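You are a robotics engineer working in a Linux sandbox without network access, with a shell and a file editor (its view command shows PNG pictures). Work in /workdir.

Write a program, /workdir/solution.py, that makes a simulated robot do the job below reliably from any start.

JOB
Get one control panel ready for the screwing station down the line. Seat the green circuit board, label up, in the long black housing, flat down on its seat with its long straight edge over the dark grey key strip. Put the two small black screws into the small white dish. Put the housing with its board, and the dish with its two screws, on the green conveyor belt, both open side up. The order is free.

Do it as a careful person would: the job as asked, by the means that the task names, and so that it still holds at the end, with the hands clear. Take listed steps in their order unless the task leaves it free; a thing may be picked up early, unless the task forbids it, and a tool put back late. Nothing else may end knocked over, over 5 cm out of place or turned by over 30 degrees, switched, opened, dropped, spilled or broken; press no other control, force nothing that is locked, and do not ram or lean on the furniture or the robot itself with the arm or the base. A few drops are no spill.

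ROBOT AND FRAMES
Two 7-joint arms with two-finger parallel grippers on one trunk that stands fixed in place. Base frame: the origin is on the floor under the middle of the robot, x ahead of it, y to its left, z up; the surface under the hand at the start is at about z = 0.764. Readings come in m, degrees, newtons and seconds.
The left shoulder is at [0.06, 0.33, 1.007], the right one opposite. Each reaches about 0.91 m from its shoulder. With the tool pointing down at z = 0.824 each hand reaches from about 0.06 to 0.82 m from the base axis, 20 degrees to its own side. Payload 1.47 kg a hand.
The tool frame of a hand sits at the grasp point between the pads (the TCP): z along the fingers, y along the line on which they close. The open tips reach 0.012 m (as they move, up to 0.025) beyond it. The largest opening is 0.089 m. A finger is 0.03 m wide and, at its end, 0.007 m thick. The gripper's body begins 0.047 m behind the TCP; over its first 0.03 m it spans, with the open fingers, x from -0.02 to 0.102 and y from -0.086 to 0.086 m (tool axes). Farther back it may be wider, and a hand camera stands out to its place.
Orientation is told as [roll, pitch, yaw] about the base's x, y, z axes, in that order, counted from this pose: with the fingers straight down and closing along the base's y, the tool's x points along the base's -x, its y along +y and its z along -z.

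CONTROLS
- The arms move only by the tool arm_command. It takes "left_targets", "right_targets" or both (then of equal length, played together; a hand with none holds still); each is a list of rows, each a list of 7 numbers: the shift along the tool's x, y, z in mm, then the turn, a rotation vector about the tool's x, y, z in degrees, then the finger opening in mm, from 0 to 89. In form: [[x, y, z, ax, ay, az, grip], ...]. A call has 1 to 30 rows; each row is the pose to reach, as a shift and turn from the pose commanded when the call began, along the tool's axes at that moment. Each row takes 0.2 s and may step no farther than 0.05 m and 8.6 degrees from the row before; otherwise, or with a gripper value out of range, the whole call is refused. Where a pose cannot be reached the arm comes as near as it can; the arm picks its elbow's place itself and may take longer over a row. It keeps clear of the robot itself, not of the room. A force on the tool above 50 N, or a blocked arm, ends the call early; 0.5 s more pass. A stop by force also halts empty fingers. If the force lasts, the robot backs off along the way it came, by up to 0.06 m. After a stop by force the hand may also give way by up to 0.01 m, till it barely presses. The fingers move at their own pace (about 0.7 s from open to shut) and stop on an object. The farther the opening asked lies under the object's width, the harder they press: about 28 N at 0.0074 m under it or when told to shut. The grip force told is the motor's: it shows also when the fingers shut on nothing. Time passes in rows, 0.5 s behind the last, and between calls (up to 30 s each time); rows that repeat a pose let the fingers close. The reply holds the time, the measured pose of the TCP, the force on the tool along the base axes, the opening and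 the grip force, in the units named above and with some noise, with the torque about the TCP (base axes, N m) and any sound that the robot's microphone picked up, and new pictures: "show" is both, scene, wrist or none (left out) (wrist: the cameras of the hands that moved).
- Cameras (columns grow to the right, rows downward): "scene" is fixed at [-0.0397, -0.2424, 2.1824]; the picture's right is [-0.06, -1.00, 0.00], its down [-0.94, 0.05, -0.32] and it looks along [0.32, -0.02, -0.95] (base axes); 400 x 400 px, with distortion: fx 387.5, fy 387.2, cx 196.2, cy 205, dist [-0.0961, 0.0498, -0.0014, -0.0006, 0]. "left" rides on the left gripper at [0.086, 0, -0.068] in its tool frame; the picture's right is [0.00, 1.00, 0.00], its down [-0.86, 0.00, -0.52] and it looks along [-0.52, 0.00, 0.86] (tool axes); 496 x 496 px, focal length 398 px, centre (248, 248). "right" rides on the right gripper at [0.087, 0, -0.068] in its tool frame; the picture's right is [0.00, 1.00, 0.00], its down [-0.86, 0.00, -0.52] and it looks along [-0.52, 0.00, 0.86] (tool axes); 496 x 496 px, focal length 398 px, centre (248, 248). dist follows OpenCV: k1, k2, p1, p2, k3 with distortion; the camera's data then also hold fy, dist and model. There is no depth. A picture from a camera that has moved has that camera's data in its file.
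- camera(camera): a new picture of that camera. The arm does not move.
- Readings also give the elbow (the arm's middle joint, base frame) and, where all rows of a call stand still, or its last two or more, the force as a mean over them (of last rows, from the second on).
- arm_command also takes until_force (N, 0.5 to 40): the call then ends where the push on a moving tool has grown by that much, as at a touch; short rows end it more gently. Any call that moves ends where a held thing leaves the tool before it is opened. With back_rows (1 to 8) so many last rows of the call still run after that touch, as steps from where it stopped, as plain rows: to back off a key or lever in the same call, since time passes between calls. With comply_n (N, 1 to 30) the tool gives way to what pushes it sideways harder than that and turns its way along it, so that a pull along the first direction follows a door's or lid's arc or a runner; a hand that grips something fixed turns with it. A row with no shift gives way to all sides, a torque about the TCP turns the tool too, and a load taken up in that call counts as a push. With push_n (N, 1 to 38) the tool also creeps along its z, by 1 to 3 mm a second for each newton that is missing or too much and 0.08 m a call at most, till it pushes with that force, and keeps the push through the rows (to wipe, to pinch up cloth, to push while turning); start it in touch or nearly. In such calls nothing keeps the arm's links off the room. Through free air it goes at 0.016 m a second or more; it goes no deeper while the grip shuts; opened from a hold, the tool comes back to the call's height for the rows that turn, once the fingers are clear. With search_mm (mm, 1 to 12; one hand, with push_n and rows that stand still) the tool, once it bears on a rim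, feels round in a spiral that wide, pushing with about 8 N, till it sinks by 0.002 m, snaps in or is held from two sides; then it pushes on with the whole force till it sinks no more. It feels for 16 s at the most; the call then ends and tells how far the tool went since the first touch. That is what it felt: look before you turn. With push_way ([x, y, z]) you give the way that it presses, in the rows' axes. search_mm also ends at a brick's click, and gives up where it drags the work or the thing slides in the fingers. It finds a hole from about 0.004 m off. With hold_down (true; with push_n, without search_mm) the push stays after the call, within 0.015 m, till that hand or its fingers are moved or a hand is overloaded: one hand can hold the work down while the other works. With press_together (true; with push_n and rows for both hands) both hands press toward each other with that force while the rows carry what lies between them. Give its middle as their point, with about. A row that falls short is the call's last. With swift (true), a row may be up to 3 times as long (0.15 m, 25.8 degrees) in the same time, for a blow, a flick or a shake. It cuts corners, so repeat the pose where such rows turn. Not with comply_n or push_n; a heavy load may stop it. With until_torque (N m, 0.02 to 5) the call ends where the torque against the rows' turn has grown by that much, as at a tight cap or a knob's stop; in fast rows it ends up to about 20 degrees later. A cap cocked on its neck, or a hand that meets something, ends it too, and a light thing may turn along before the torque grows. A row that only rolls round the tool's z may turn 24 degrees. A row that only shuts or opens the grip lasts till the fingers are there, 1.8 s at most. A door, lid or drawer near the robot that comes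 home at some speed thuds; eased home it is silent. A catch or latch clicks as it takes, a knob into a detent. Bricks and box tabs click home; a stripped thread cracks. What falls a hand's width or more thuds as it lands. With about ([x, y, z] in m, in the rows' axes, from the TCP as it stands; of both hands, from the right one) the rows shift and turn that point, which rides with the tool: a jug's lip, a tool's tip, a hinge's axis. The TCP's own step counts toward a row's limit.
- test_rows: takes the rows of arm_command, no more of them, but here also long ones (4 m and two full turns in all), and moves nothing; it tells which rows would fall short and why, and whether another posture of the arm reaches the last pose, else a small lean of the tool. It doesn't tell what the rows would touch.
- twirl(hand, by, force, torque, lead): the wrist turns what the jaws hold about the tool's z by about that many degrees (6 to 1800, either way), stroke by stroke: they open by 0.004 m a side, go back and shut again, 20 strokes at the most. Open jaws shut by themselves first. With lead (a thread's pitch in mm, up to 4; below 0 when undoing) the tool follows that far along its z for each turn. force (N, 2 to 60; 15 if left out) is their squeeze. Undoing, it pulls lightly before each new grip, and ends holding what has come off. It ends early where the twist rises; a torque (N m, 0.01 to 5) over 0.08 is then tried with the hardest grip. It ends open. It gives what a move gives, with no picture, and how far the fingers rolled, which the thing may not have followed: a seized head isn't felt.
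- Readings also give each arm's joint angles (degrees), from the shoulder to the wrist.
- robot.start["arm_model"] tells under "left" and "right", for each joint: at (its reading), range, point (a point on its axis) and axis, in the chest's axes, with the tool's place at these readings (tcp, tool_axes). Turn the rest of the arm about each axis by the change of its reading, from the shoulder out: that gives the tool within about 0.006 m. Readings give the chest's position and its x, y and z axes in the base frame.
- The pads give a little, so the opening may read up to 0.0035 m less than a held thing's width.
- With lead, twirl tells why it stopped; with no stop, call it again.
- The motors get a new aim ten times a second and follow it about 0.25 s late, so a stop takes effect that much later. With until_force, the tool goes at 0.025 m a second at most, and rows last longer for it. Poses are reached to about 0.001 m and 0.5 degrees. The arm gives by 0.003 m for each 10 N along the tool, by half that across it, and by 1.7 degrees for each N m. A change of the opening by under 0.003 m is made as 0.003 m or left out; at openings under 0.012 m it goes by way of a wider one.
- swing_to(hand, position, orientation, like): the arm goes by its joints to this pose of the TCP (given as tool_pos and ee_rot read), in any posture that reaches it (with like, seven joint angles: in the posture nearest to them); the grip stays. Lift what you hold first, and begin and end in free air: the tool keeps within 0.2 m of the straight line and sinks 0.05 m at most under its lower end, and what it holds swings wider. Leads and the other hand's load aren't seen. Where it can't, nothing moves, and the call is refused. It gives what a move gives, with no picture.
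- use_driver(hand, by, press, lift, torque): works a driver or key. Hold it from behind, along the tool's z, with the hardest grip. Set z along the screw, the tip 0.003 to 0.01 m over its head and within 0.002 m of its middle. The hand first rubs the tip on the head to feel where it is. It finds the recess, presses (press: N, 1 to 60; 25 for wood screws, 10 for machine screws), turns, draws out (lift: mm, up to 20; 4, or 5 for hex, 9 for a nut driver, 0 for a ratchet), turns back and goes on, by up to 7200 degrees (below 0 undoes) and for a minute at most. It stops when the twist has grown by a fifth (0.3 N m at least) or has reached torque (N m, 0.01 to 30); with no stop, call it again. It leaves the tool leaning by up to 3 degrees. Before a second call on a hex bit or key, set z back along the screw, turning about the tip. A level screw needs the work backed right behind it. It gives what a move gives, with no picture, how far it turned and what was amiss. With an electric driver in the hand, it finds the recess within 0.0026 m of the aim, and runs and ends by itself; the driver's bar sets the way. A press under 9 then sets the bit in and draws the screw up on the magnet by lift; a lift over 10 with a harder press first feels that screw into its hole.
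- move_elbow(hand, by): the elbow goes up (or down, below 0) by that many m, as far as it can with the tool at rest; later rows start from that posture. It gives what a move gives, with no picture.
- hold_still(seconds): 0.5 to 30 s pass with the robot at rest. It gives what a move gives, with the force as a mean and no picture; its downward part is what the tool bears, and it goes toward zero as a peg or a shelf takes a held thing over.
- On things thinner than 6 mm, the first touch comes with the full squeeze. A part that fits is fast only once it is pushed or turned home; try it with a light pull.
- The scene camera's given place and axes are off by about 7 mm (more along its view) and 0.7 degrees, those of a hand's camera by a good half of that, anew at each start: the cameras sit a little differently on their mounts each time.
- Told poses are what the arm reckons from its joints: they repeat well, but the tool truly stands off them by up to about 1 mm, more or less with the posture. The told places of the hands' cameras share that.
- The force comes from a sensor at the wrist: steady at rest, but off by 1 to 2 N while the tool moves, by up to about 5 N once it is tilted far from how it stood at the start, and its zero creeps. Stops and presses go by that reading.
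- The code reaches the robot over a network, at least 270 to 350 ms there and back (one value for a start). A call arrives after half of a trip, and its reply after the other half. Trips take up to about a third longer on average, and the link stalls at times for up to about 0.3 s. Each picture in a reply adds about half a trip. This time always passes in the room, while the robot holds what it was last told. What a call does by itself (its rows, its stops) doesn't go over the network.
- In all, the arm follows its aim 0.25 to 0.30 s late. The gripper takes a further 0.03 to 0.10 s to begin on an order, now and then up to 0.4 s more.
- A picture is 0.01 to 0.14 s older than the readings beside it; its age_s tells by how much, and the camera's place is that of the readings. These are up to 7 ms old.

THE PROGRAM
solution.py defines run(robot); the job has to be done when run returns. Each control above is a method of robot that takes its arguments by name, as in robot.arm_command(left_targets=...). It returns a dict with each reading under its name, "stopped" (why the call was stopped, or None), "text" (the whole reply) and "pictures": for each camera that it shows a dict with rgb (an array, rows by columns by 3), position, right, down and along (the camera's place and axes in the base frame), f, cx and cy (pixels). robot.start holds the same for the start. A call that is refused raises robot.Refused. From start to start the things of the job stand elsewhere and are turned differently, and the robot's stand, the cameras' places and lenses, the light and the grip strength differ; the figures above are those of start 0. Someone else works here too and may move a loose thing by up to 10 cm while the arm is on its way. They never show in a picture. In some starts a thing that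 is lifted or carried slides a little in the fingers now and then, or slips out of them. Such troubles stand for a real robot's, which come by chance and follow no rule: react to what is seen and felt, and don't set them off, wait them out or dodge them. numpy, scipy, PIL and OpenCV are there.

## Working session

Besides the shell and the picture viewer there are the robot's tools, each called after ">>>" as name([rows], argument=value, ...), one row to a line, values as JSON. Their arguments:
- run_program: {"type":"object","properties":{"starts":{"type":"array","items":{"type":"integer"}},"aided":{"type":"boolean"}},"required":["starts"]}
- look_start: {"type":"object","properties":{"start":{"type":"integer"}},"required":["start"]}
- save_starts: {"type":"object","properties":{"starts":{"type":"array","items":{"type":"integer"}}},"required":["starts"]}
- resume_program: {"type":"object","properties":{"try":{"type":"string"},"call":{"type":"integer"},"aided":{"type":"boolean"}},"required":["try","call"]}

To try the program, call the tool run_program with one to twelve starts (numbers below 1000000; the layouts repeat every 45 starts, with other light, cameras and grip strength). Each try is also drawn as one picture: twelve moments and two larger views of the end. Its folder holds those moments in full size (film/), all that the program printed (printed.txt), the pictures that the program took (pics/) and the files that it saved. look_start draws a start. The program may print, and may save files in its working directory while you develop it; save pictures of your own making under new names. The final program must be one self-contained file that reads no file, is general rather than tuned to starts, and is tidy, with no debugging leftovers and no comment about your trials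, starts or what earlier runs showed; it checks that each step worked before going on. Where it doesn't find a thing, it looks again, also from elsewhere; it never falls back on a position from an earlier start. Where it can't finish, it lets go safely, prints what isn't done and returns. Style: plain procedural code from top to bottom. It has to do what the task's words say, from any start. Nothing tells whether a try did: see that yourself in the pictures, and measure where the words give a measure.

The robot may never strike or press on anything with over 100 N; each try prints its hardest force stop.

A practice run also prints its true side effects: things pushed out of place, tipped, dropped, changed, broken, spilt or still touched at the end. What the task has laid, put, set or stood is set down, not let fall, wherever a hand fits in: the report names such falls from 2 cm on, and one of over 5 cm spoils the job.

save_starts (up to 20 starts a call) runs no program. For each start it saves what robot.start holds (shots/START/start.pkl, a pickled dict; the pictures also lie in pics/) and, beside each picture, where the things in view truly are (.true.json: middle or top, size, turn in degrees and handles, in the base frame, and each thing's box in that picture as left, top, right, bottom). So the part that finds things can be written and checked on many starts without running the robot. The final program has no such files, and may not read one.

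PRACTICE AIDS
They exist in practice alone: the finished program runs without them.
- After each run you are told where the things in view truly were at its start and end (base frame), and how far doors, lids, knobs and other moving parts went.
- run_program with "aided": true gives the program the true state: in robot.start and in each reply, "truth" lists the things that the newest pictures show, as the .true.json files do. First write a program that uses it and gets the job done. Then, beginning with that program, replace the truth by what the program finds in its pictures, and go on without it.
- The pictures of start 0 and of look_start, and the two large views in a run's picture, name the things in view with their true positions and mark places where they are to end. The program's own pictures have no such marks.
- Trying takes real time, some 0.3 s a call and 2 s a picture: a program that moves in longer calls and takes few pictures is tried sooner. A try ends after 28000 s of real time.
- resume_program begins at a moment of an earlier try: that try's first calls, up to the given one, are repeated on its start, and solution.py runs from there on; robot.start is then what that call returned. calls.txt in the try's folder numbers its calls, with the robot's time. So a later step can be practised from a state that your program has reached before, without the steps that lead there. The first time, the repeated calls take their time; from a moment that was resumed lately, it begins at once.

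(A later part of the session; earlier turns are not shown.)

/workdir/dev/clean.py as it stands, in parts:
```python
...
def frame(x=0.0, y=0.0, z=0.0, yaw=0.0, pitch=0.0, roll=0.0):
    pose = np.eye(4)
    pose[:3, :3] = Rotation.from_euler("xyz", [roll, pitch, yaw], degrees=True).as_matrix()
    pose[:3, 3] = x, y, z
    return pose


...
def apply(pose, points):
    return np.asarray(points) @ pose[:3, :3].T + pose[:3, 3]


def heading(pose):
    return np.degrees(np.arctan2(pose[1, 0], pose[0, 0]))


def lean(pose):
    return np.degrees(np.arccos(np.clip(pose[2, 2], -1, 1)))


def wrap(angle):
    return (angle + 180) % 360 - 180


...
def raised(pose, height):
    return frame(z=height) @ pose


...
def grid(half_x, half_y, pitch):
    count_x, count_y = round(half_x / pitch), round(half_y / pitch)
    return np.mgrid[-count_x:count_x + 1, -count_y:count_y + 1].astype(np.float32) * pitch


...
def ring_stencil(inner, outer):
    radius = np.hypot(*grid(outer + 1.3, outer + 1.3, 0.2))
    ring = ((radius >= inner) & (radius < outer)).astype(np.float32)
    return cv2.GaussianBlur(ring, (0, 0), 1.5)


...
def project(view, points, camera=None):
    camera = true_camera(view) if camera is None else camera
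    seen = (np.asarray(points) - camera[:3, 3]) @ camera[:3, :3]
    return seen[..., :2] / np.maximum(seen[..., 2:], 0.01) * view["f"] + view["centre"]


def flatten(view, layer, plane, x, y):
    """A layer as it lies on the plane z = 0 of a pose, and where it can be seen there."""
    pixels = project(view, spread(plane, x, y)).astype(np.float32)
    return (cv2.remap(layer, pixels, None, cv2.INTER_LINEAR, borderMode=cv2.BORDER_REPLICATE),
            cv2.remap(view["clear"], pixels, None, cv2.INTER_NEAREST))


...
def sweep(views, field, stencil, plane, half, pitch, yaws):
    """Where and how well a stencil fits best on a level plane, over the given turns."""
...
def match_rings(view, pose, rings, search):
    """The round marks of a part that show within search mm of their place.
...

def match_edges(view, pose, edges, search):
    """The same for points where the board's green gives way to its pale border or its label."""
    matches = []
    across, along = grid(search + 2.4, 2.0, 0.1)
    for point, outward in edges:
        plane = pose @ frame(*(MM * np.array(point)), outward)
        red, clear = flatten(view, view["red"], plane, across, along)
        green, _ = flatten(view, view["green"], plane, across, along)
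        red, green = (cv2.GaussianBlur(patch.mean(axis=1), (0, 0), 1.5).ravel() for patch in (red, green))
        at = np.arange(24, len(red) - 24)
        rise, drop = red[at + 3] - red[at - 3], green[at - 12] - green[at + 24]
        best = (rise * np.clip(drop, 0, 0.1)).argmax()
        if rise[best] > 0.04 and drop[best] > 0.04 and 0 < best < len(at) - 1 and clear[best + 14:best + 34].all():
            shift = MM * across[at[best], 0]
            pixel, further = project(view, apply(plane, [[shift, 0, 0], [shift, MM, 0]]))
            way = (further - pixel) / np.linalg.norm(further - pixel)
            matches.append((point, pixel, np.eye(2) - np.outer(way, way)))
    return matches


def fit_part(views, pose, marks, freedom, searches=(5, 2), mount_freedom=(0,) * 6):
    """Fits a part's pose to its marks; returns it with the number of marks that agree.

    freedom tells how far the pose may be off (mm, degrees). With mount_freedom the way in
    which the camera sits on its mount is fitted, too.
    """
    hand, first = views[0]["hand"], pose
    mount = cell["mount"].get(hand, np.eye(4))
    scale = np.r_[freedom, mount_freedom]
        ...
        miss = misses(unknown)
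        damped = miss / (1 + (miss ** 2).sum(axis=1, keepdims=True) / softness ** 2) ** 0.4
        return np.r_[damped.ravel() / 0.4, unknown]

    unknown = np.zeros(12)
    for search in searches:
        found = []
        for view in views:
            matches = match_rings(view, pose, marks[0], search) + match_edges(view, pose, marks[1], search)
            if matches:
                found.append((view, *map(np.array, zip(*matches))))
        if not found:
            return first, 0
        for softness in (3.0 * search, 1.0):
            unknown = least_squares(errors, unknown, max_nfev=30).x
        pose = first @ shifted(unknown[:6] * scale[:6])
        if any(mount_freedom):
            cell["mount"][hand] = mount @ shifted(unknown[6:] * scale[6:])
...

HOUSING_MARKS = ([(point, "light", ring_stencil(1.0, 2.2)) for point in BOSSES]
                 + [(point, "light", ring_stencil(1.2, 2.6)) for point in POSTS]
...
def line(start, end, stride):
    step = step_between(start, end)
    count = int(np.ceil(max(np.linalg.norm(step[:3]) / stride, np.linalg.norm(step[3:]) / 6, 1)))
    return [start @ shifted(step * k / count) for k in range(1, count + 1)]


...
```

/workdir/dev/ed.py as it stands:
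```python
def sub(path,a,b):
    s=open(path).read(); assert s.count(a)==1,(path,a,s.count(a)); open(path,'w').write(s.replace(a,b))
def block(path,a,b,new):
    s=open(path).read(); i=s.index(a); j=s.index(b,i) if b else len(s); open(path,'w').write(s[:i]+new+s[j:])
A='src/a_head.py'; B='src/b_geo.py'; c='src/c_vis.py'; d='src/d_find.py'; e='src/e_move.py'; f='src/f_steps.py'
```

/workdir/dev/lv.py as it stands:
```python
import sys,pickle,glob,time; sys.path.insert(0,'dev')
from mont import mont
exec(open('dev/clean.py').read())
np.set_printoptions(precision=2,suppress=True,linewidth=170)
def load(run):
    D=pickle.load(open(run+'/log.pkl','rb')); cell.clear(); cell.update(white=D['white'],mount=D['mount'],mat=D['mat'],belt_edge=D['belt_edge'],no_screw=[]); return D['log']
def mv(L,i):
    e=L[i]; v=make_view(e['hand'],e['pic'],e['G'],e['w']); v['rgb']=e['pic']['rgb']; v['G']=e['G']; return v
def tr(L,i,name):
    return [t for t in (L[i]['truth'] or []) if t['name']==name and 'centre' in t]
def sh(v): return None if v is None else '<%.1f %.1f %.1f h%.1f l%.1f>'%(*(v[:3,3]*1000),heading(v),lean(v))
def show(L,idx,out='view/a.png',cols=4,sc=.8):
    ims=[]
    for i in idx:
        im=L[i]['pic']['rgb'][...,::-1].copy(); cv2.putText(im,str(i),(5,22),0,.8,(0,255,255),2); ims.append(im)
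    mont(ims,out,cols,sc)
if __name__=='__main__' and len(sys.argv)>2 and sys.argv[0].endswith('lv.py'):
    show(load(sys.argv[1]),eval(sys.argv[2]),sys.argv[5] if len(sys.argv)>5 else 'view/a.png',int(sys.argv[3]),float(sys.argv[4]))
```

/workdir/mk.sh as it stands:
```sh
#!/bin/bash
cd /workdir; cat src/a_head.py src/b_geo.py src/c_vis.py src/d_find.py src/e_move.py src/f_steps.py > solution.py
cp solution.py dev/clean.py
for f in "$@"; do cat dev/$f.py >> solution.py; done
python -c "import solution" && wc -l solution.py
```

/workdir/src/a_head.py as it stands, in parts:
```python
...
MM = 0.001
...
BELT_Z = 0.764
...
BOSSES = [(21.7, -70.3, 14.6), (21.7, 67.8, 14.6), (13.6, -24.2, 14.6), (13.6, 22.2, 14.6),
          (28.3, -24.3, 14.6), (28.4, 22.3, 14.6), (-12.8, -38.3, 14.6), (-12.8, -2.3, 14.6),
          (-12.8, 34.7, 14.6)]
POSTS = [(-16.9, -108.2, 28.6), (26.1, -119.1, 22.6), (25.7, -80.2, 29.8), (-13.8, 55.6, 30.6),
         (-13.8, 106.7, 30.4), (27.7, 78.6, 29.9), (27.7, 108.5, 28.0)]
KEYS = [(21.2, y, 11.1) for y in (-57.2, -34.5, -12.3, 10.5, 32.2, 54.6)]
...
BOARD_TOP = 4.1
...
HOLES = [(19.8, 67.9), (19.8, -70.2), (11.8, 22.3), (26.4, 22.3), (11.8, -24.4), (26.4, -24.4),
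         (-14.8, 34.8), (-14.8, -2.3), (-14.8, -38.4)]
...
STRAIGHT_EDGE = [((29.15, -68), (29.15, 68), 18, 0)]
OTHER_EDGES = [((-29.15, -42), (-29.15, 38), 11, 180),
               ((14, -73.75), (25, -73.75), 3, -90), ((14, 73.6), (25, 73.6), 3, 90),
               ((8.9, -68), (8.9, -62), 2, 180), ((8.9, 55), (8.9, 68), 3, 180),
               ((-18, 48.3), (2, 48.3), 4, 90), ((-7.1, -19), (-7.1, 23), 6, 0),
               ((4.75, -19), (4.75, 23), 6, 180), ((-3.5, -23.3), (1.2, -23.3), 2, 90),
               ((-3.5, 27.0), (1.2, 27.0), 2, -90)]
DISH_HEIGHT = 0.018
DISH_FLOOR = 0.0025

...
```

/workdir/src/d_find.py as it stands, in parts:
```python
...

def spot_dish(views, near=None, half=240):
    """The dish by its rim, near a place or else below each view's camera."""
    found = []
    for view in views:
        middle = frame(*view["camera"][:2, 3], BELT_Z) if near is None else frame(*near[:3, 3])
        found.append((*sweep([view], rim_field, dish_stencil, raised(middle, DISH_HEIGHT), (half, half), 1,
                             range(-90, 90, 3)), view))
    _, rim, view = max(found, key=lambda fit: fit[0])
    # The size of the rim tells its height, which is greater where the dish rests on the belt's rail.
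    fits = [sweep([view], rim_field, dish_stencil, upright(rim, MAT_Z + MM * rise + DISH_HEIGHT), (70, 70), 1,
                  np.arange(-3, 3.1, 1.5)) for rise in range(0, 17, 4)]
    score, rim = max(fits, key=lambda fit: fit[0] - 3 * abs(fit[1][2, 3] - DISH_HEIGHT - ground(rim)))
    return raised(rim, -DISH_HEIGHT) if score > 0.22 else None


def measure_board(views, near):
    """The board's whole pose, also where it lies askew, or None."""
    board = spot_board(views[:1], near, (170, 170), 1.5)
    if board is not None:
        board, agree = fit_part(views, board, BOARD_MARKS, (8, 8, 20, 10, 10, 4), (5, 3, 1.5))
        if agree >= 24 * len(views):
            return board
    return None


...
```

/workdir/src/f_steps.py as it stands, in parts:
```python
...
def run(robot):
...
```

View /workdir/view/a.png

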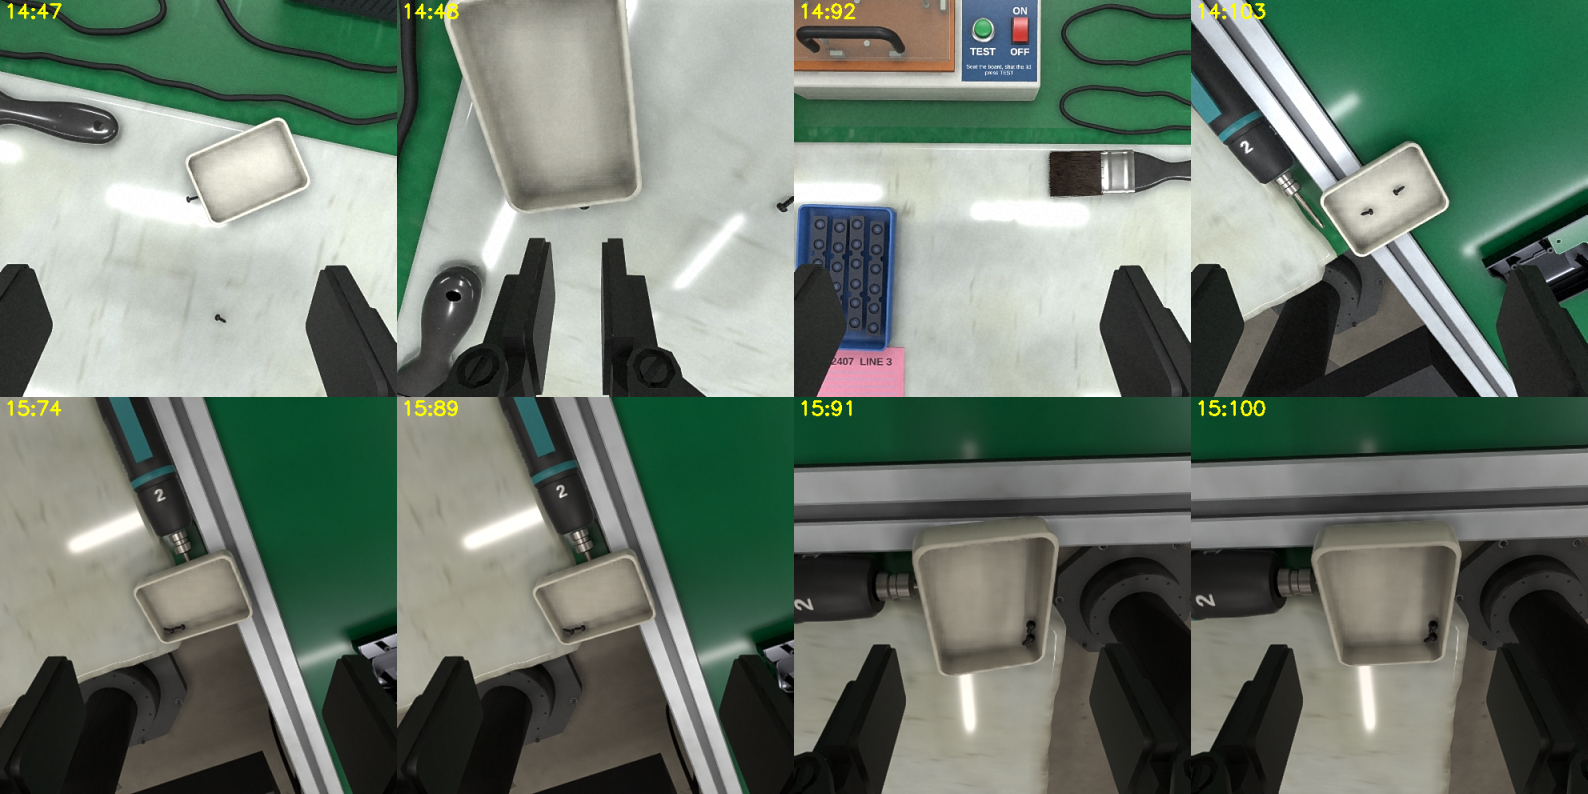

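```bash
cd /workdir && python - <<'E'
exec(open('dev/ed.py').read())
# --- marks as (matcher, items)
sub(c,'''            matches = match_rings(view, pose, marks[0], search) + match_edges(view, pose, marks[1], search)
''','''            matches = [found for match, items in marks for found in match(view, pose, items, search)]
'''.replace('found for match, items in marks for found in','hit for match, items in marks for hit in'))
block(c,'def match_edges(','def fit_part(','''def line_match(view, point, plane, shift):
    """A match for a point on a line, which counts only across that line."""
    pixel, further = project(view, apply(plane, [[MM * shift, 0, 0], [MM * shift, MM, 0]]))
    way = (further - pixel) / np.linalg.norm(further - pixel)
    return point, pixel, np.eye(2) - np.outer(way, way)


def profile(view, layer, plane, search):
    """A layer along the x of a plane in tenths of a mm, to 2.4 mm beyond the search."""
    patch, clear = flatten(view, view[layer], plane, *grid(search + 2.4, 2.0, 0.1))
    return cv2.GaussianBlur(patch.mean(axis=1), (0, 0), 1.5).ravel(), clear.all(axis=1)


def match_edges(view, pose, edges, search):
    """The same for points where the board's green gives way to its pale border or its label."""
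    matches = []
    for point, outward in edges:
        plane = pose @ frame(*(MM * np.array(point)), outward)
        (red, clear), (green, _) = (profile(view, layer, plane, search) for layer in ("red", "green"))
        at = np.arange(24, len(red) - 24)
        rise, drop = red[at + 3] - red[at - 3], green[at - 12] - green[at + 24]
        best = (rise * np.clip(drop, 0, 0.1)).argmax()
        if min(rise[best], drop[best]) > 0.04 and 0 < best < len(at) - 1 and clear[best + 14:best + 34].all():
            matches.append(line_match(view, point, plane, 0.1 * best - search))
    return matches


def match_rim(view, pose, rim, search):
    """The same for points on the bright rim of the dish."""
    matches = []
    for point, outward in rim:
        plane = pose @ frame(*(MM * np.array(point)), outward)
        light, clear = profile(view, "light", plane, search)
        at = np.arange(24, len(light) - 24)
        inner, outer = light[at] - light[at - 20], light[at] - light[at + 20]
        best = (np.minimum(inner, 0.15) + np.minimum(outer, 0.15) + np.minimum(inner, outer)).argmax()
        if min(inner[best], outer[best]) > 0.02 and 0 < best < len(at) - 1 and clear[best + 4:best + 44].all():
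            matches.append(line_match(view, point, plane, 0.1 * best - search))
    return matches


''')
block(c,'HOUSING_MARKS = (',None,'''def along_lines(lines, z):
    return [((x, y, z), outward) for start, end, count, outward in lines for x, y in np.linspace(start, end, count)]


HOUSING_MARKS = [(match_rings, [(point, "light", ring_stencil(*radii)) for points, radii in (
    (BOSSES, (1.0, 2.2)), (POSTS, (1.2, 2.6)), (KEYS, (0.0, 3.6))) for point in points])]
# In the housing, the wall hides the board's straight edge.
SEATED_MARKS = [(match_rings, [((*hole, BOARD_TOP), "green", -ring_stencil(0.0, 1.45)) for hole in HOLES]),
                (match_edges, along_lines(OTHER_EDGES, BOARD_TOP))]
BOARD_MARKS = SEATED_MARKS + [(match_edges, along_lines(STRAIGHT_EDGE, BOARD_TOP))]
DISH_MARKS = [(match_rim, along_lines(RIM, DISH_HEIGHT / MM))]
''')
sub(A,'DISH_HEIGHT = 0.018\n','''RIM = [((28.8, -32), (28.8, 32), 9, 0), ((-28.8, -32), (-28.8, 32), 9, 180),
       ((-20, 41.3), (20, 41.3), 6, 90), ((-20, -41.3), (20, -41.3), 6, -90)]
DISH_HEIGHT = 0.018
''')
block(d,'def spot_dish(','def measure_board(','''def spot_dish(view, near, half):
    return sweep([view], rim_field, dish_stencil, frame(*near[:2, 3], BELT_Z + DISH_HEIGHT), (half, half), 1,
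                 range(-90, 90, 3))


def measure_dish(views, near):
    """The dish's whole pose, also where it lies askew, or None."""
    guesses = [near] + [raised(spot_dish(view, near, 170)[1], -DISH_HEIGHT) for view in views]
    dish, agree = max((fit_part(views, guess, DISH_MARKS, (5, 5, 6, 6, 6, 3), (6, 3, 1.5)) for guess in guesses),
                      key=lambda fit: fit[1])
    return dish if agree >= 18 * len(views) else None


''')
E
./mk.sh dbg chaos; cat > dev/t16.py <<'E'
exec(open('dev/lv.py').read().split("if __name__")[0])
import re
from multiprocessing import Pool
def one(run):
    L=load(run); out=[]; lines=open(run+'/trace.txt').read().split('\n'); idx=[]; key=None
    for n,l in enumerate(lines):
        if '>>' in l: key=l.split()[2]
        m=re.search(r'PIC (\d+)',l)
        if m:
            i=int(m.group(1))
            if key=='inspect_dish' and any('spot_screws' in k or 'spot_dish' in k for k in lines[n+1:n+3]) and L[i]['w']>80 and 'pick' not in lines[n+2]: idx.append((i,'top'))
            elif abs(L[i]['w']-72)<2: idx.append((i,'hov'))
            elif L[i]['w']<8 and key=='carry' and 'fit_part' not in lines[n+1]: idx.append((i,'scr'))
    for i,kind in idx[::2] if 'start15' not in run else idx[-22:]:
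        d=tr(L,i,'screw dish')
        if not d: continue
        v=mv(L,i); t=d[0]; T=frame(*t['centre'][:2],t['centre'][2]-.009,t['yaw']+90)
        if kind=='top' and np.linalg.norm(project(v,T[:3,3])-248)>80: continue
        near=T@frame(.004,.003,0,2)
        gs=[near,raised(spot_dish(v,near,170)[1],-DISH_HEIGHT)]
        p,a=max((fit_part([v], g, DISH_MARKS, (5, 5, 6, 6, 6, 3), (6, 3, 1.5)) for g in gs),key=lambda f:f[1])
        e=(apply(p,[0,0,.009])-t['centre'])/MM
        far=raised(spot_dish(v,frame(*T[:2,3]+(.2,.2)),110)[1],-DISH_HEIGHT); fa=fit_part([v], far, DISH_MARKS, (5, 5, 6, 6, 6, 3), (6, 3, 1.5))[1]
        out.append((kind,t['tilt'],a,*e,lean(p),wrap(2*(heading(p)-heading(T)))/2,fa,run[5:],i))
    return out
R=sum(Pool(4).map(one,sorted(glob.glob('runs/010*')+glob.glob('runs/012*'))),[])
for kind in ('top','hov','scr'):
    G=np.array([r[2:9] for r in R if r[0]==kind and r[1]<2]); print(kind,len(G),'agree ex ey ez lean yaw false'); print(np.percentile(G,[0,10,50,90,100],axis=0))
for r in R:
    if r[1]>=2: print(r[0],r[1],np.array(r[2:8]),r[9:])
E
time python dev/t16.py
```

```text
1230 solution.py
top 48 agree ex ey ez lean yaw false
[[26.   -2.35 -2.16 -1.84  0.13 -0.9   0.  ]
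 [26.7  -1.56 -1.29 -1.06  0.28 -0.75  0.  ]
 [28.   -0.18  0.3  -0.5   0.67 -0.09  4.5 ]
 [30.    0.85  1.75  0.08  1.46  0.52  9.  ]
 [30.    1.81  1.94  3.11 12.87  0.62 10.  ]]
hov 11 agree ex ey ez lean yaw false
[[27.   -2.41 -2.06 -0.98  0.29 -0.62  0.  ]
 [28.   -0.92 -1.67 -0.52  0.32 -0.57  0.  ]
 [29.   -0.4  -0.08 -0.15  0.56 -0.25  0.  ]
 [30.    0.51  1.1   0.24  0.91  0.63  0.  ]
 [30.    0.91  1.18  0.5   4.53  0.67  0.  ]]
scr 7 agree ex ey ez lean yaw false
[[20.   -1.7  -0.66 -0.21  0.1  -0.72  0.  ]
 [20.6  -1.49 -0.62 -0.18  0.36 -0.56  0.  ]
 [24.   -1.23  0.14  0.36  0.89 -0.26  0.  ]
 [25.4   0.42  1.02  0.61  2.15  0.18  0.4 ]
 [26.    0.48  1.19  0.61  2.2   0.62  1.  ]]
top 3 [30.   -1.07  0.41 -0.48  2.65  0.25] ('012_start11', 67)
hov 3 [27.   -0.56  0.95 -0.12  3.51  0.04] ('012_start11', 69)
top 3 [30.   -1.34 -0.41  0.24  3.78  0.69] ('012_start13', 68)
hov 3 [28.   -0.72 -0.12  0.01  3.56  0.76] ('012_start13', 70)
top 8 [30.    0.83  1.34 -0.52  7.16  0.05] ('012_start14', 104)
top 13 [29.    0.44 -0.57  1.   12.96  1.75] ('012_start15', 74)
top 13 [29.    0.59 -0.38  1.03 12.68  1.58] ('012_start15', 89)
top 13 [29.    0.58 -0.5   1.11 12.78  1.65] ('012_start15', 90)
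hov 13 [28.    0.93 -0.48  0.66 13.24  1.64] ('012_start15', 91)
top 14 [29.   -0.27 -0.23 -0.05 13.81  0.56] ('012_start15', 99)
hov 14 [28.    0.57 -0.28  0.11 13.87  0.58] ('012_start15', 100)
top 14 [29.    0.03 -0.3  -0.11 13.77  0.55] ('012_start15', 108)
top 14 [29.    0.15 -0.34 -0.06 13.96  0.57] ('012_start15', 109)
hov 14 [28.    0.44 -0.33 -0.01 13.93  0.55] ('012_start15', 110)
top 14 [29.   -0.37 -0.48 -0.5  13.63  0.49] ('012_start15', 125)
top 14 [29.   -0.4  -0.45 -0.65 13.51  0.46] ('012_start15', 126)
hov 14 [28.    0.45 -0.41 -0.03 13.82  0.68] ('012_start15', 127)
top 14 [30.    0.01 -0.19 -0.17 13.83  0.5 ] ('012_start15', 135)
top 14 [29.   -0.22 -0.18 -0.33 13.83  0.57] ('012_start15', 136)
top 14 [30.   -0.11 -0.3   0.19 14.05  0.6 ] ('012_start15', 147)
top 14 [29.    0.23 -0.46  0.06 13.86  0.55] ('012_start15', 148)
hov 14 [28.    0.46 -0.28  0.14 13.94  0.42] ('012_start15', 149)
top 14 [29.   -0.12 -0.54 -0.13 13.86  0.55] ('012_start15', 157)
hov 14 [29.    0.53 -0.26  0.14 13.88  0.46] ('012_start15', 158)
top 6 [26.    3.08  5.66 20.36 21.83 -1.82] ('012_start18', 100)
top 6 [26.    0.41  2.03 -0.1   4.5   0.4 ] ('012_start18', 118)
top 6 [26.    0.48  1.82  0.32  5.36  0.4 ] ('012_start18', 136)
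real	0m29.336s
user	0m53.812s
sys	0m0.798s
```

```bash
cd /workdir && wc -l src/* && cat src/a_head.py src/b_geo.py
```

```text
   59 src/a_head.py
  111 src/b_geo.py
  228 src/c_vis.py
  178 src/d_find.py
  173 src/e_move.py
  399 src/f_steps.py
 1148 total
"""Gets one control panel and its two screws ready on the conveyor belt.

Poses are 4 x 4 matrices in the base frame, in metres. A hand's pose has its origin at the
TCP, z up into the wrist, x toward the hand's camera and y along the line on which the
fingers close. A part's pose has its origin under the part's middle, where it stands, and
y along its length. The shapes of the parts and the finger openings are in millimetres.
"""
from collections import Counter

import cv2
import numpy as np
from scipy.optimize import least_squares
from scipy.spatial.transform import Rotation

MM = 0.001
MAT_Z = 0.760
BELT_Z = 0.764
SAFE_Z = 0.90
CARRY = 0.042
ROUNDS = 16
PATIENCE = 6

SHOULDER = {"left": np.array([0.06, 0.33]), "right": np.array([0.06, -0.33])}
PARK = {"left": (0.33, 0.42, 1.06, -90), "right": (0.36, -0.55, 1.06, -30)}
REACH = 0.68
CAMERA_AT = np.array([0.086, 0.0, 0.068])
CAMERA_SLANT = 31.1
TOOL_SIGNS = np.array([1, -1, -1, 1, -1, -1])

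# The housing has its key strip, and the board its long straight edge, on the side of +x.
BOSSES = [(21.7, -70.3, 14.6), (21.7, 67.8, 14.6), (13.6, -24.2, 14.6), (13.6, 22.2, 14.6),
          (28.3, -24.3, 14.6), (28.4, 22.3, 14.6), (-12.8, -38.3, 14.6), (-12.8, -2.3, 14.6),
          (-12.8, 34.7, 14.6)]
POSTS = [(-16.9, -108.2, 28.6), (26.1, -119.1, 22.6), (25.7, -80.2, 29.8), (-13.8, 55.6, 30.6),
         (-13.8, 106.7, 30.4), (27.7, 78.6, 29.9), (27.7, 108.5, 28.0)]
KEYS = [(21.2, y, 11.1) for y in (-57.2, -34.5, -12.3, 10.5, 32.2, 54.6)]
SEAT_AT = np.array([1.5, 0.3, 11.9])
BOARD_TOP = 4.1
CONNECTOR_GRIP = np.array([-5.0, -50.5, 28.6])
HOLES = [(19.8, 67.9), (19.8, -70.2), (11.8, 22.3), (26.4, 22.3), (11.8, -24.4), (26.4, -24.4),
         (-14.8, 34.8), (-14.8, -2.3), (-14.8, -38.4)]
# Edges of the board and of its label: start, end, number of points, heading away from the green.
STRAIGHT_EDGE = [((29.15, -68), (29.15, 68), 18, 0)]
OTHER_EDGES = [((-29.15, -42), (-29.15, 38), 11, 180),
               ((14, -73.75), (25, -73.75), 3, -90), ((14, 73.6), (25, 73.6), 3, 90),
               ((8.9, -68), (8.9, -62), 2, 180), ((8.9, 55), (8.9, 68), 3, 180),
               ((-18, 48.3), (2, 48.3), 4, 90), ((-7.1, -19), (-7.1, 23), 6, 0),
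               ((4.75, -19), (4.75, 23), 6, 180), ((-3.5, -23.3), (1.2, -23.3), 2, 90),
               ((-3.5, 27.0), (1.2, 27.0), 2, -90)]
RIM = [((28.8, -32), (28.8, 32), 9, 0), ((-28.8, -32), (-28.8, 32), 9, 180),
       ((-20, 41.3), (20, 41.3), 6, 90), ((-20, -41.3), (20, -41.3), 6, -90)]
DISH_HEIGHT = 0.018
DISH_FLOOR = 0.0025

cell = {}


class Setback(Exception):
    """A step did not work out; it has to begin again with a new look."""


# ---------------------------------------------------------------- poses and shapes

def frame(x=0.0, y=0.0, z=0.0, yaw=0.0, pitch=0.0, roll=0.0):
    pose = np.eye(4)
    pose[:3, :3] = Rotation.from_euler("xyz", [roll, pitch, yaw], degrees=True).as_matrix()
    pose[:3, 3] = x, y, z
    return pose


def shifted(step):
    """The pose for a shift (mm) followed by a rotation vector (degrees)."""
    pose = frame(*(MM * np.asarray(step[:3])))
    pose[:3, :3] = Rotation.from_rotvec(step[3:], degrees=True).as_matrix()
    return pose


def step_between(start, end):
    """The shift (mm) and the rotation vector (degrees) from one pose to another."""
    change = np.linalg.inv(start) @ end
    return np.r_[change[:3, 3] / MM, Rotation.from_matrix(change[:3, :3]).as_rotvec(degrees=True)]


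def apply(pose, points):
    return np.asarray(points) @ pose[:3, :3].T + pose[:3, 3]


def heading(pose):
    return np.degrees(np.arctan2(pose[1, 0], pose[0, 0]))


def lean(pose):
    return np.degrees(np.arccos(np.clip(pose[2, 2], -1, 1)))


def wrap(angle):
    return (angle + 180) % 360 - 180


def gap(first, second):
    return np.linalg.norm(first[:2, 3] - second[:2, 3])


def raised(pose, height):
    return frame(z=height) @ pose


def upright(pose, z):
    return frame(*pose[:2, 3], z, heading(pose))


def local(pose, points):
    """The x and y (mm) of points of the base frame in a pose's own axes."""
    inside = apply(np.linalg.inv(pose), points) / MM
    return inside[..., 0], inside[..., 1]


def grid(half_x, half_y, pitch):
    count_x, count_y = round(half_x / pitch), round(half_y / pitch)
    return np.mgrid[-count_x:count_x + 1, -count_y:count_y + 1].astype(np.float32) * pitch


def spread(pose, x, y):
    """The reverse of local."""
    return apply(pose, MM * np.stack([x, y, 0 * x], axis=-1))


def box(x, y, half_x, half_y, corner=0.0):
    """Distance from a rectangle with rounded corners, below 0 inside it."""
    u, v = np.abs(x) - half_x + corner, np.abs(y) - half_y + corner
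    return np.hypot(np.maximum(u, 0), np.maximum(v, 0)) + np.minimum(np.maximum(u, v), 0) - corner


def board_edge(x, y):
    body = np.maximum(box(x, y + 2.8, 29.3, 51.3), (np.abs(y + 2.8) - x - 73.6) * 0.707)
    return np.minimum(body, box(x - 19.0, y, 10.3, 73.9, 2.5))


def board_print(x, y):
    """Distance from the label and the connector, which are not green."""
    return np.minimum(box(x + 1.15, y - 1.85, 5.85, 25.15, 1.0), box(x + 4.0, y + 50.0, 16.0, 5.0))


def housing_edge(x, y):
    return box(x, y, 35.0, 127.0)


def dish_edge(x, y):
    return box(x, y, 30.0, 42.5, 6.0)


def board_stencil(x, y):
    edge = board_edge(x, y)
    return np.where(edge < 0, np.where(board_print(x, y) < 0, -2.5, 1.0), -1.0 * (edge < 10))


def housing_stencil(x, y):
    edge = housing_edge(x, y)
    return np.where(edge < 0, np.where(np.abs(y) > 76, 1.0, 0.15), -1.0 * (edge < 10))


def dish_stencil(x, y):
    off_rim = np.abs(dish_edge(x, y) + 1.2)
    return np.where(off_rim < 1.3, 1.0, -0.4 * (off_rim > 2.0) * (off_rim < 5.0))


def ring_stencil(inner, outer):
    radius = np.hypot(*grid(outer + 1.3, outer + 1.3, 0.2))
    ring = ((radius >= inner) & (radius < outer)).astype(np.float32)
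    return cv2.GaussianBlur(ring, (0, 0), 1.5)
```

```bash
cd /workdir && cat src/c_vis.py
```

```text
# ---------------------------------------------------------------- pictures

def make_view(hand, picture, hand_pose, opening):
    """A picture as layers of light and greenness, with its camera and a mask of the fingers."""
    rgb = picture["rgb"].astype(np.float32)
    if hand not in cell["white"]:
        total = rgb.sum(axis=2)
        low, high = np.percentile(total, [65, 90])
        cell["white"][hand] = np.median(rgb[(total >= low) & (total <= high)], axis=0)
    red, green, blue = np.moveaxis(rgb / cell["white"][hand], 2, 0)
    camera = frame(*picture["position"])
    axes = np.stack([picture["right"], picture["down"], picture["along"]], axis=1)
    camera[:3, :3] = Rotation.from_matrix(axes).as_matrix()
    view = {"hand": hand, "camera": camera, "f": picture["f"],
            "centre": np.array([picture["cx"], picture["cy"]]) - 0.5,
            "red": red, "light": (red + green + blue) / 3, "green": green - (red + blue) / 2,
            "tint": np.maximum(np.abs(red - green), np.abs(blue - green))}
    hidden = np.zeros(red.shape, np.uint8)
    for side in (-1, 1):
        for link in (((14, 7, 0), (16, 17, 48)), ((17, 20, 45), (20, 40, 72))):
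            corners = [(front * x, side * (opening / 2 + y), z - finger_length(opening))
                       for x, outer, z in link for y in (0, outer) for front in (-1, 1)]
            pixels = project(view, apply(hand_pose, MM * np.array(corners)))
            cv2.fillConvexPoly(hidden, cv2.convexHull(pixels.astype(np.int32)), 1)
    margin = 15 if hand in cell["mount"] else 49
    view["clear"] = 1 - cv2.dilate(hidden, np.ones((margin, margin))).astype(np.float32)
    return view


def finger_length(opening):
    """How far the finger tips reach beyond the TCP (mm)."""
    return np.interp(opening, [30, 50, 70, 89], [24.7, 22.6, 18.3, 12.0])


def true_camera(view):
    return view["camera"] @ cell["mount"].get(view["hand"], np.eye(4))


def project(view, points, camera=None):
    camera = true_camera(view) if camera is None else camera
    seen = (np.asarray(points) - camera[:3, 3]) @ camera[:3, :3]
    return seen[..., :2] / np.maximum(seen[..., 2:], 0.01) * view["f"] + view["centre"]


def flatten(view, layer, plane, x, y):
    """A layer as it lies on the plane z = 0 of a pose, and where it can be seen there."""
    pixels = project(view, spread(plane, x, y)).astype(np.float32)
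    return (cv2.remap(layer, pixels, None, cv2.INTER_LINEAR, borderMode=cv2.BORDER_REPLICATE),
            cv2.remap(view["clear"], pixels, None, cv2.INTER_NEAREST))


def soft(value, low, high):
    """From -1 at low to 1 at high."""
    return np.clip(2 * (value - low) / (high - low) - 1, -1, 1).astype(np.float32)


def disc(size):
    return cv2.getStructuringElement(cv2.MORPH_ELLIPSE, (size, size))


def greenness(view):
    return soft(view["green"] / (view["light"] + 0.1), 0.05, 0.25)


def green_field(view, plane, x, y):
    return flatten(view, greenness(view), plane, x, y)


def dark_field(view, plane, x, y):
    """What is black; the floor in front of the table and what the board hides do not count."""
    dark, clear = flatten(view, soft(-view["light"], -0.6, -0.3), plane, x, y)
    green, _ = green_field(view, plane, x, y)
    eye = true_camera(view)[:3, 3]
    points = (eye + (spread(plane, x, y) - eye) * (eye[2] - MAT_Z) / (eye[2] - plane[2, 3]))[..., :2]
    low, high = cell["mat"]
    floor = (points[..., 0] < low[0] + 0.005) & (points[..., 1] > cell["belt_edge"])
    board = (green > 0) & ((points > low) & (points < high)).all(axis=-1)
    return np.minimum(dark, -green), clear * ~floor * ~board


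def rim_field(view, plane, x, y):
    light, clear = flatten(view, view["light"], plane, x, y)
    ridge = cv2.morphologyEx(light, cv2.MORPH_TOPHAT, disc(7))
    return np.clip(ridge / 0.08, 0, 1) * (light > 0.5), clear


def mat_field(view, plane, x, y):
    return flatten(view, soft(view["light"] - 2 * view["tint"], 0.35, 0.55), plane, x, y)


def mosaic(views, field, plane, x, y):
    """The mean of a field over the views that see each point; 0 where none does."""
    parts = [field(view, plane, x, y) for view in views]
    return sum(value * clear for value, clear in parts) / np.maximum(sum(clear for _, clear in parts), 1)


def sweep(views, field, stencil, plane, half, pitch, yaws):
    """Where and how well a stencil fits best on a level plane, over the given turns."""
    x, y = grid(*half, pitch)
    seen = mosaic(views, field, plane, x, y)
    u, v = grid(145, 145, pitch)
    size = np.hypot(u, v)[stencil(u, v) != 0].max()
    u, v = grid(size, size, pitch)
    best = -np.inf, None
    for yaw in yaws:
        cos, sin = np.cos(np.radians(yaw)), np.sin(np.radians(yaw))
        kernel = stencil(cos * u + sin * v, cos * v - sin * u).astype(np.float32)
        kernel /= np.abs(kernel).sum()
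        scores = cv2.filter2D(seen, -1, kernel, borderType=cv2.BORDER_CONSTANT)
        at = np.unravel_index(scores.argmax(), scores.shape)
        if scores[at] > best[0]:
            best = scores[at], plane @ frame(MM * x[at], MM * y[at], 0, yaw)
    return best


def match_rings(view, pose, rings, search):
    """The round marks of a part that show within search mm of their place.

    Each match is the mark's point on the part, its pixel, and the ways in which it counts.
    """
    matches = []
    for point, layer, stencil in rings:
        half = 0.2 * (len(stencil) // 2)
        plane = pose @ frame(*(MM * np.array(point)))
        patch, clear = flatten(view, view[layer], plane, *grid(half + search, half + search, 0.2))
        scores = cv2.matchTemplate(patch, stencil, cv2.TM_CCOEFF_NORMED)
        row, column = np.unravel_index(scores.argmax(), scores.shape)
        whole = clear[row:row + len(stencil), column:column + len(stencil)].all()
        within = 0 < row < len(scores) - 1 and 0 < column < len(scores) - 1
        if scores[row, column] > 0.55 and whole and within:
            shift = 0.2 * MM * (np.array([row, column]) - len(scores) // 2)
            matches.append((point, project(view, apply(plane, [*shift, 0])), np.eye(2)))
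    return matches


def line_match(view, point, plane, shift):
    """A match for a point on a line, which counts only across that line."""
    pixel, further = project(view, apply(plane, [[MM * shift, 0, 0], [MM * shift, MM, 0]]))
    way = (further - pixel) / np.linalg.norm(further - pixel)
    return point, pixel, np.eye(2) - np.outer(way, way)


def profile(view, layer, plane, search):
    """A layer along the x of a plane in tenths of a mm, to 2.4 mm beyond the search."""
    patch, clear = flatten(view, view[layer], plane, *grid(search + 2.4, 2.0, 0.1))
    return cv2.GaussianBlur(patch.mean(axis=1), (0, 0), 1.5).ravel(), clear.all(axis=1)


def match_edges(view, pose, edges, search):
    """The same for points where the board's green gives way to its pale border or its label."""
    matches = []
    for point, outward in edges:
        plane = pose @ frame(*(MM * np.array(point)), outward)
        (red, clear), (green, _) = (profile(view, layer, plane, search) for layer in ("red", "green"))
        at = np.arange(24, len(red) - 24)
        rise, drop = red[at + 3] - red[at - 3], green[at - 12] - green[at + 24]
        best = (rise * np.clip(drop, 0, 0.1)).argmax()
        if min(rise[best], drop[best]) > 0.04 and 0 < best < len(at) - 1 and clear[best + 14:best + 34].all():
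            matches.append(line_match(view, point, plane, 0.1 * best - search))
    return matches


def match_rim(view, pose, rim, search):
    """The same for points on the bright rim of the dish."""
    matches = []
    for point, outward in rim:
        plane = pose @ frame(*(MM * np.array(point)), outward)
        light, clear = profile(view, "light", plane, search)
        at = np.arange(24, len(light) - 24)
        inner, outer = light[at] - light[at - 20], light[at] - light[at + 20]
        best = (np.minimum(inner, 0.15) + np.minimum(outer, 0.15) + np.minimum(inner, outer)).argmax()
        if min(inner[best], outer[best]) > 0.02 and 0 < best < len(at) - 1 and clear[best + 4:best + 44].all():
            matches.append(line_match(view, point, plane, 0.1 * best - search))
    return matches


def fit_part(views, pose, marks, freedom, searches=(5, 2), mount_freedom=(0,) * 6):
    """Fits a part's pose to its marks; returns it with the number of marks that agree.

    freedom tells how far the pose may be off (mm, degrees). With mount_freedom the way in
    which the camera sits on its mount is fitted, too.
    """
    hand, first = views[0]["hand"], pose
    mount = cell["mount"].get(hand, np.eye(4))
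    scale = np.r_[freedom, mount_freedom]

    def misses(unknown):
        step = unknown * scale
        part, seat = first @ shifted(step[:6]), mount @ shifted(step[6:])
        return np.concatenate([
            np.einsum("nij,nj->ni", ways, project(view, apply(part, MM * points), view["camera"] @ seat) - pixels)
            for view, points, pixels, ways in found])

    def errors(unknown):
        miss = misses(unknown)
        damped = miss / (1 + (miss ** 2).sum(axis=1, keepdims=True) / softness ** 2) ** 0.4
        return np.r_[damped.ravel() / 0.4, unknown]

    unknown = np.zeros(12)
    for search in searches:
        found = []
        for view in views:
            matches = [hit for match, items in marks for hit in match(view, pose, items, search)]
            if matches:
                found.append((view, *map(np.array, zip(*matches))))
        if not found:
            return first, 0
        for softness in (3.0 * search, 1.0):
            unknown = least_squares(errors, unknown, max_nfev=30).x
        pose = first @ shifted(unknown[:6] * scale[:6])
        if any(mount_freedom):
            cell["mount"][hand] = mount @ shifted(unknown[6:] * scale[6:])
    return pose, int((np.linalg.norm(misses(unknown), axis=1) < 1.5).sum())


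def along_lines(lines, z):
    return [((x, y, z), outward) for start, end, count, outward in lines for x, y in np.linspace(start, end, count)]


HOUSING_MARKS = [(match_rings, [(point, "light", ring_stencil(*radii)) for points, radii in (
    (BOSSES, (1.0, 2.2)), (POSTS, (1.2, 2.6)), (KEYS, (0.0, 3.6))) for point in points])]
# In the housing, the wall hides the board's straight edge.
SEATED_MARKS = [(match_rings, [((*hole, BOARD_TOP), "green", -ring_stencil(0.0, 1.45)) for hole in HOLES]),
                (match_edges, along_lines(OTHER_EDGES, BOARD_TOP))]
BOARD_MARKS = SEATED_MARKS + [(match_edges, along_lines(STRAIGHT_EDGE, BOARD_TOP))]
DISH_MARKS = [(match_rim, along_lines(RIM, DISH_HEIGHT / MM))]
```

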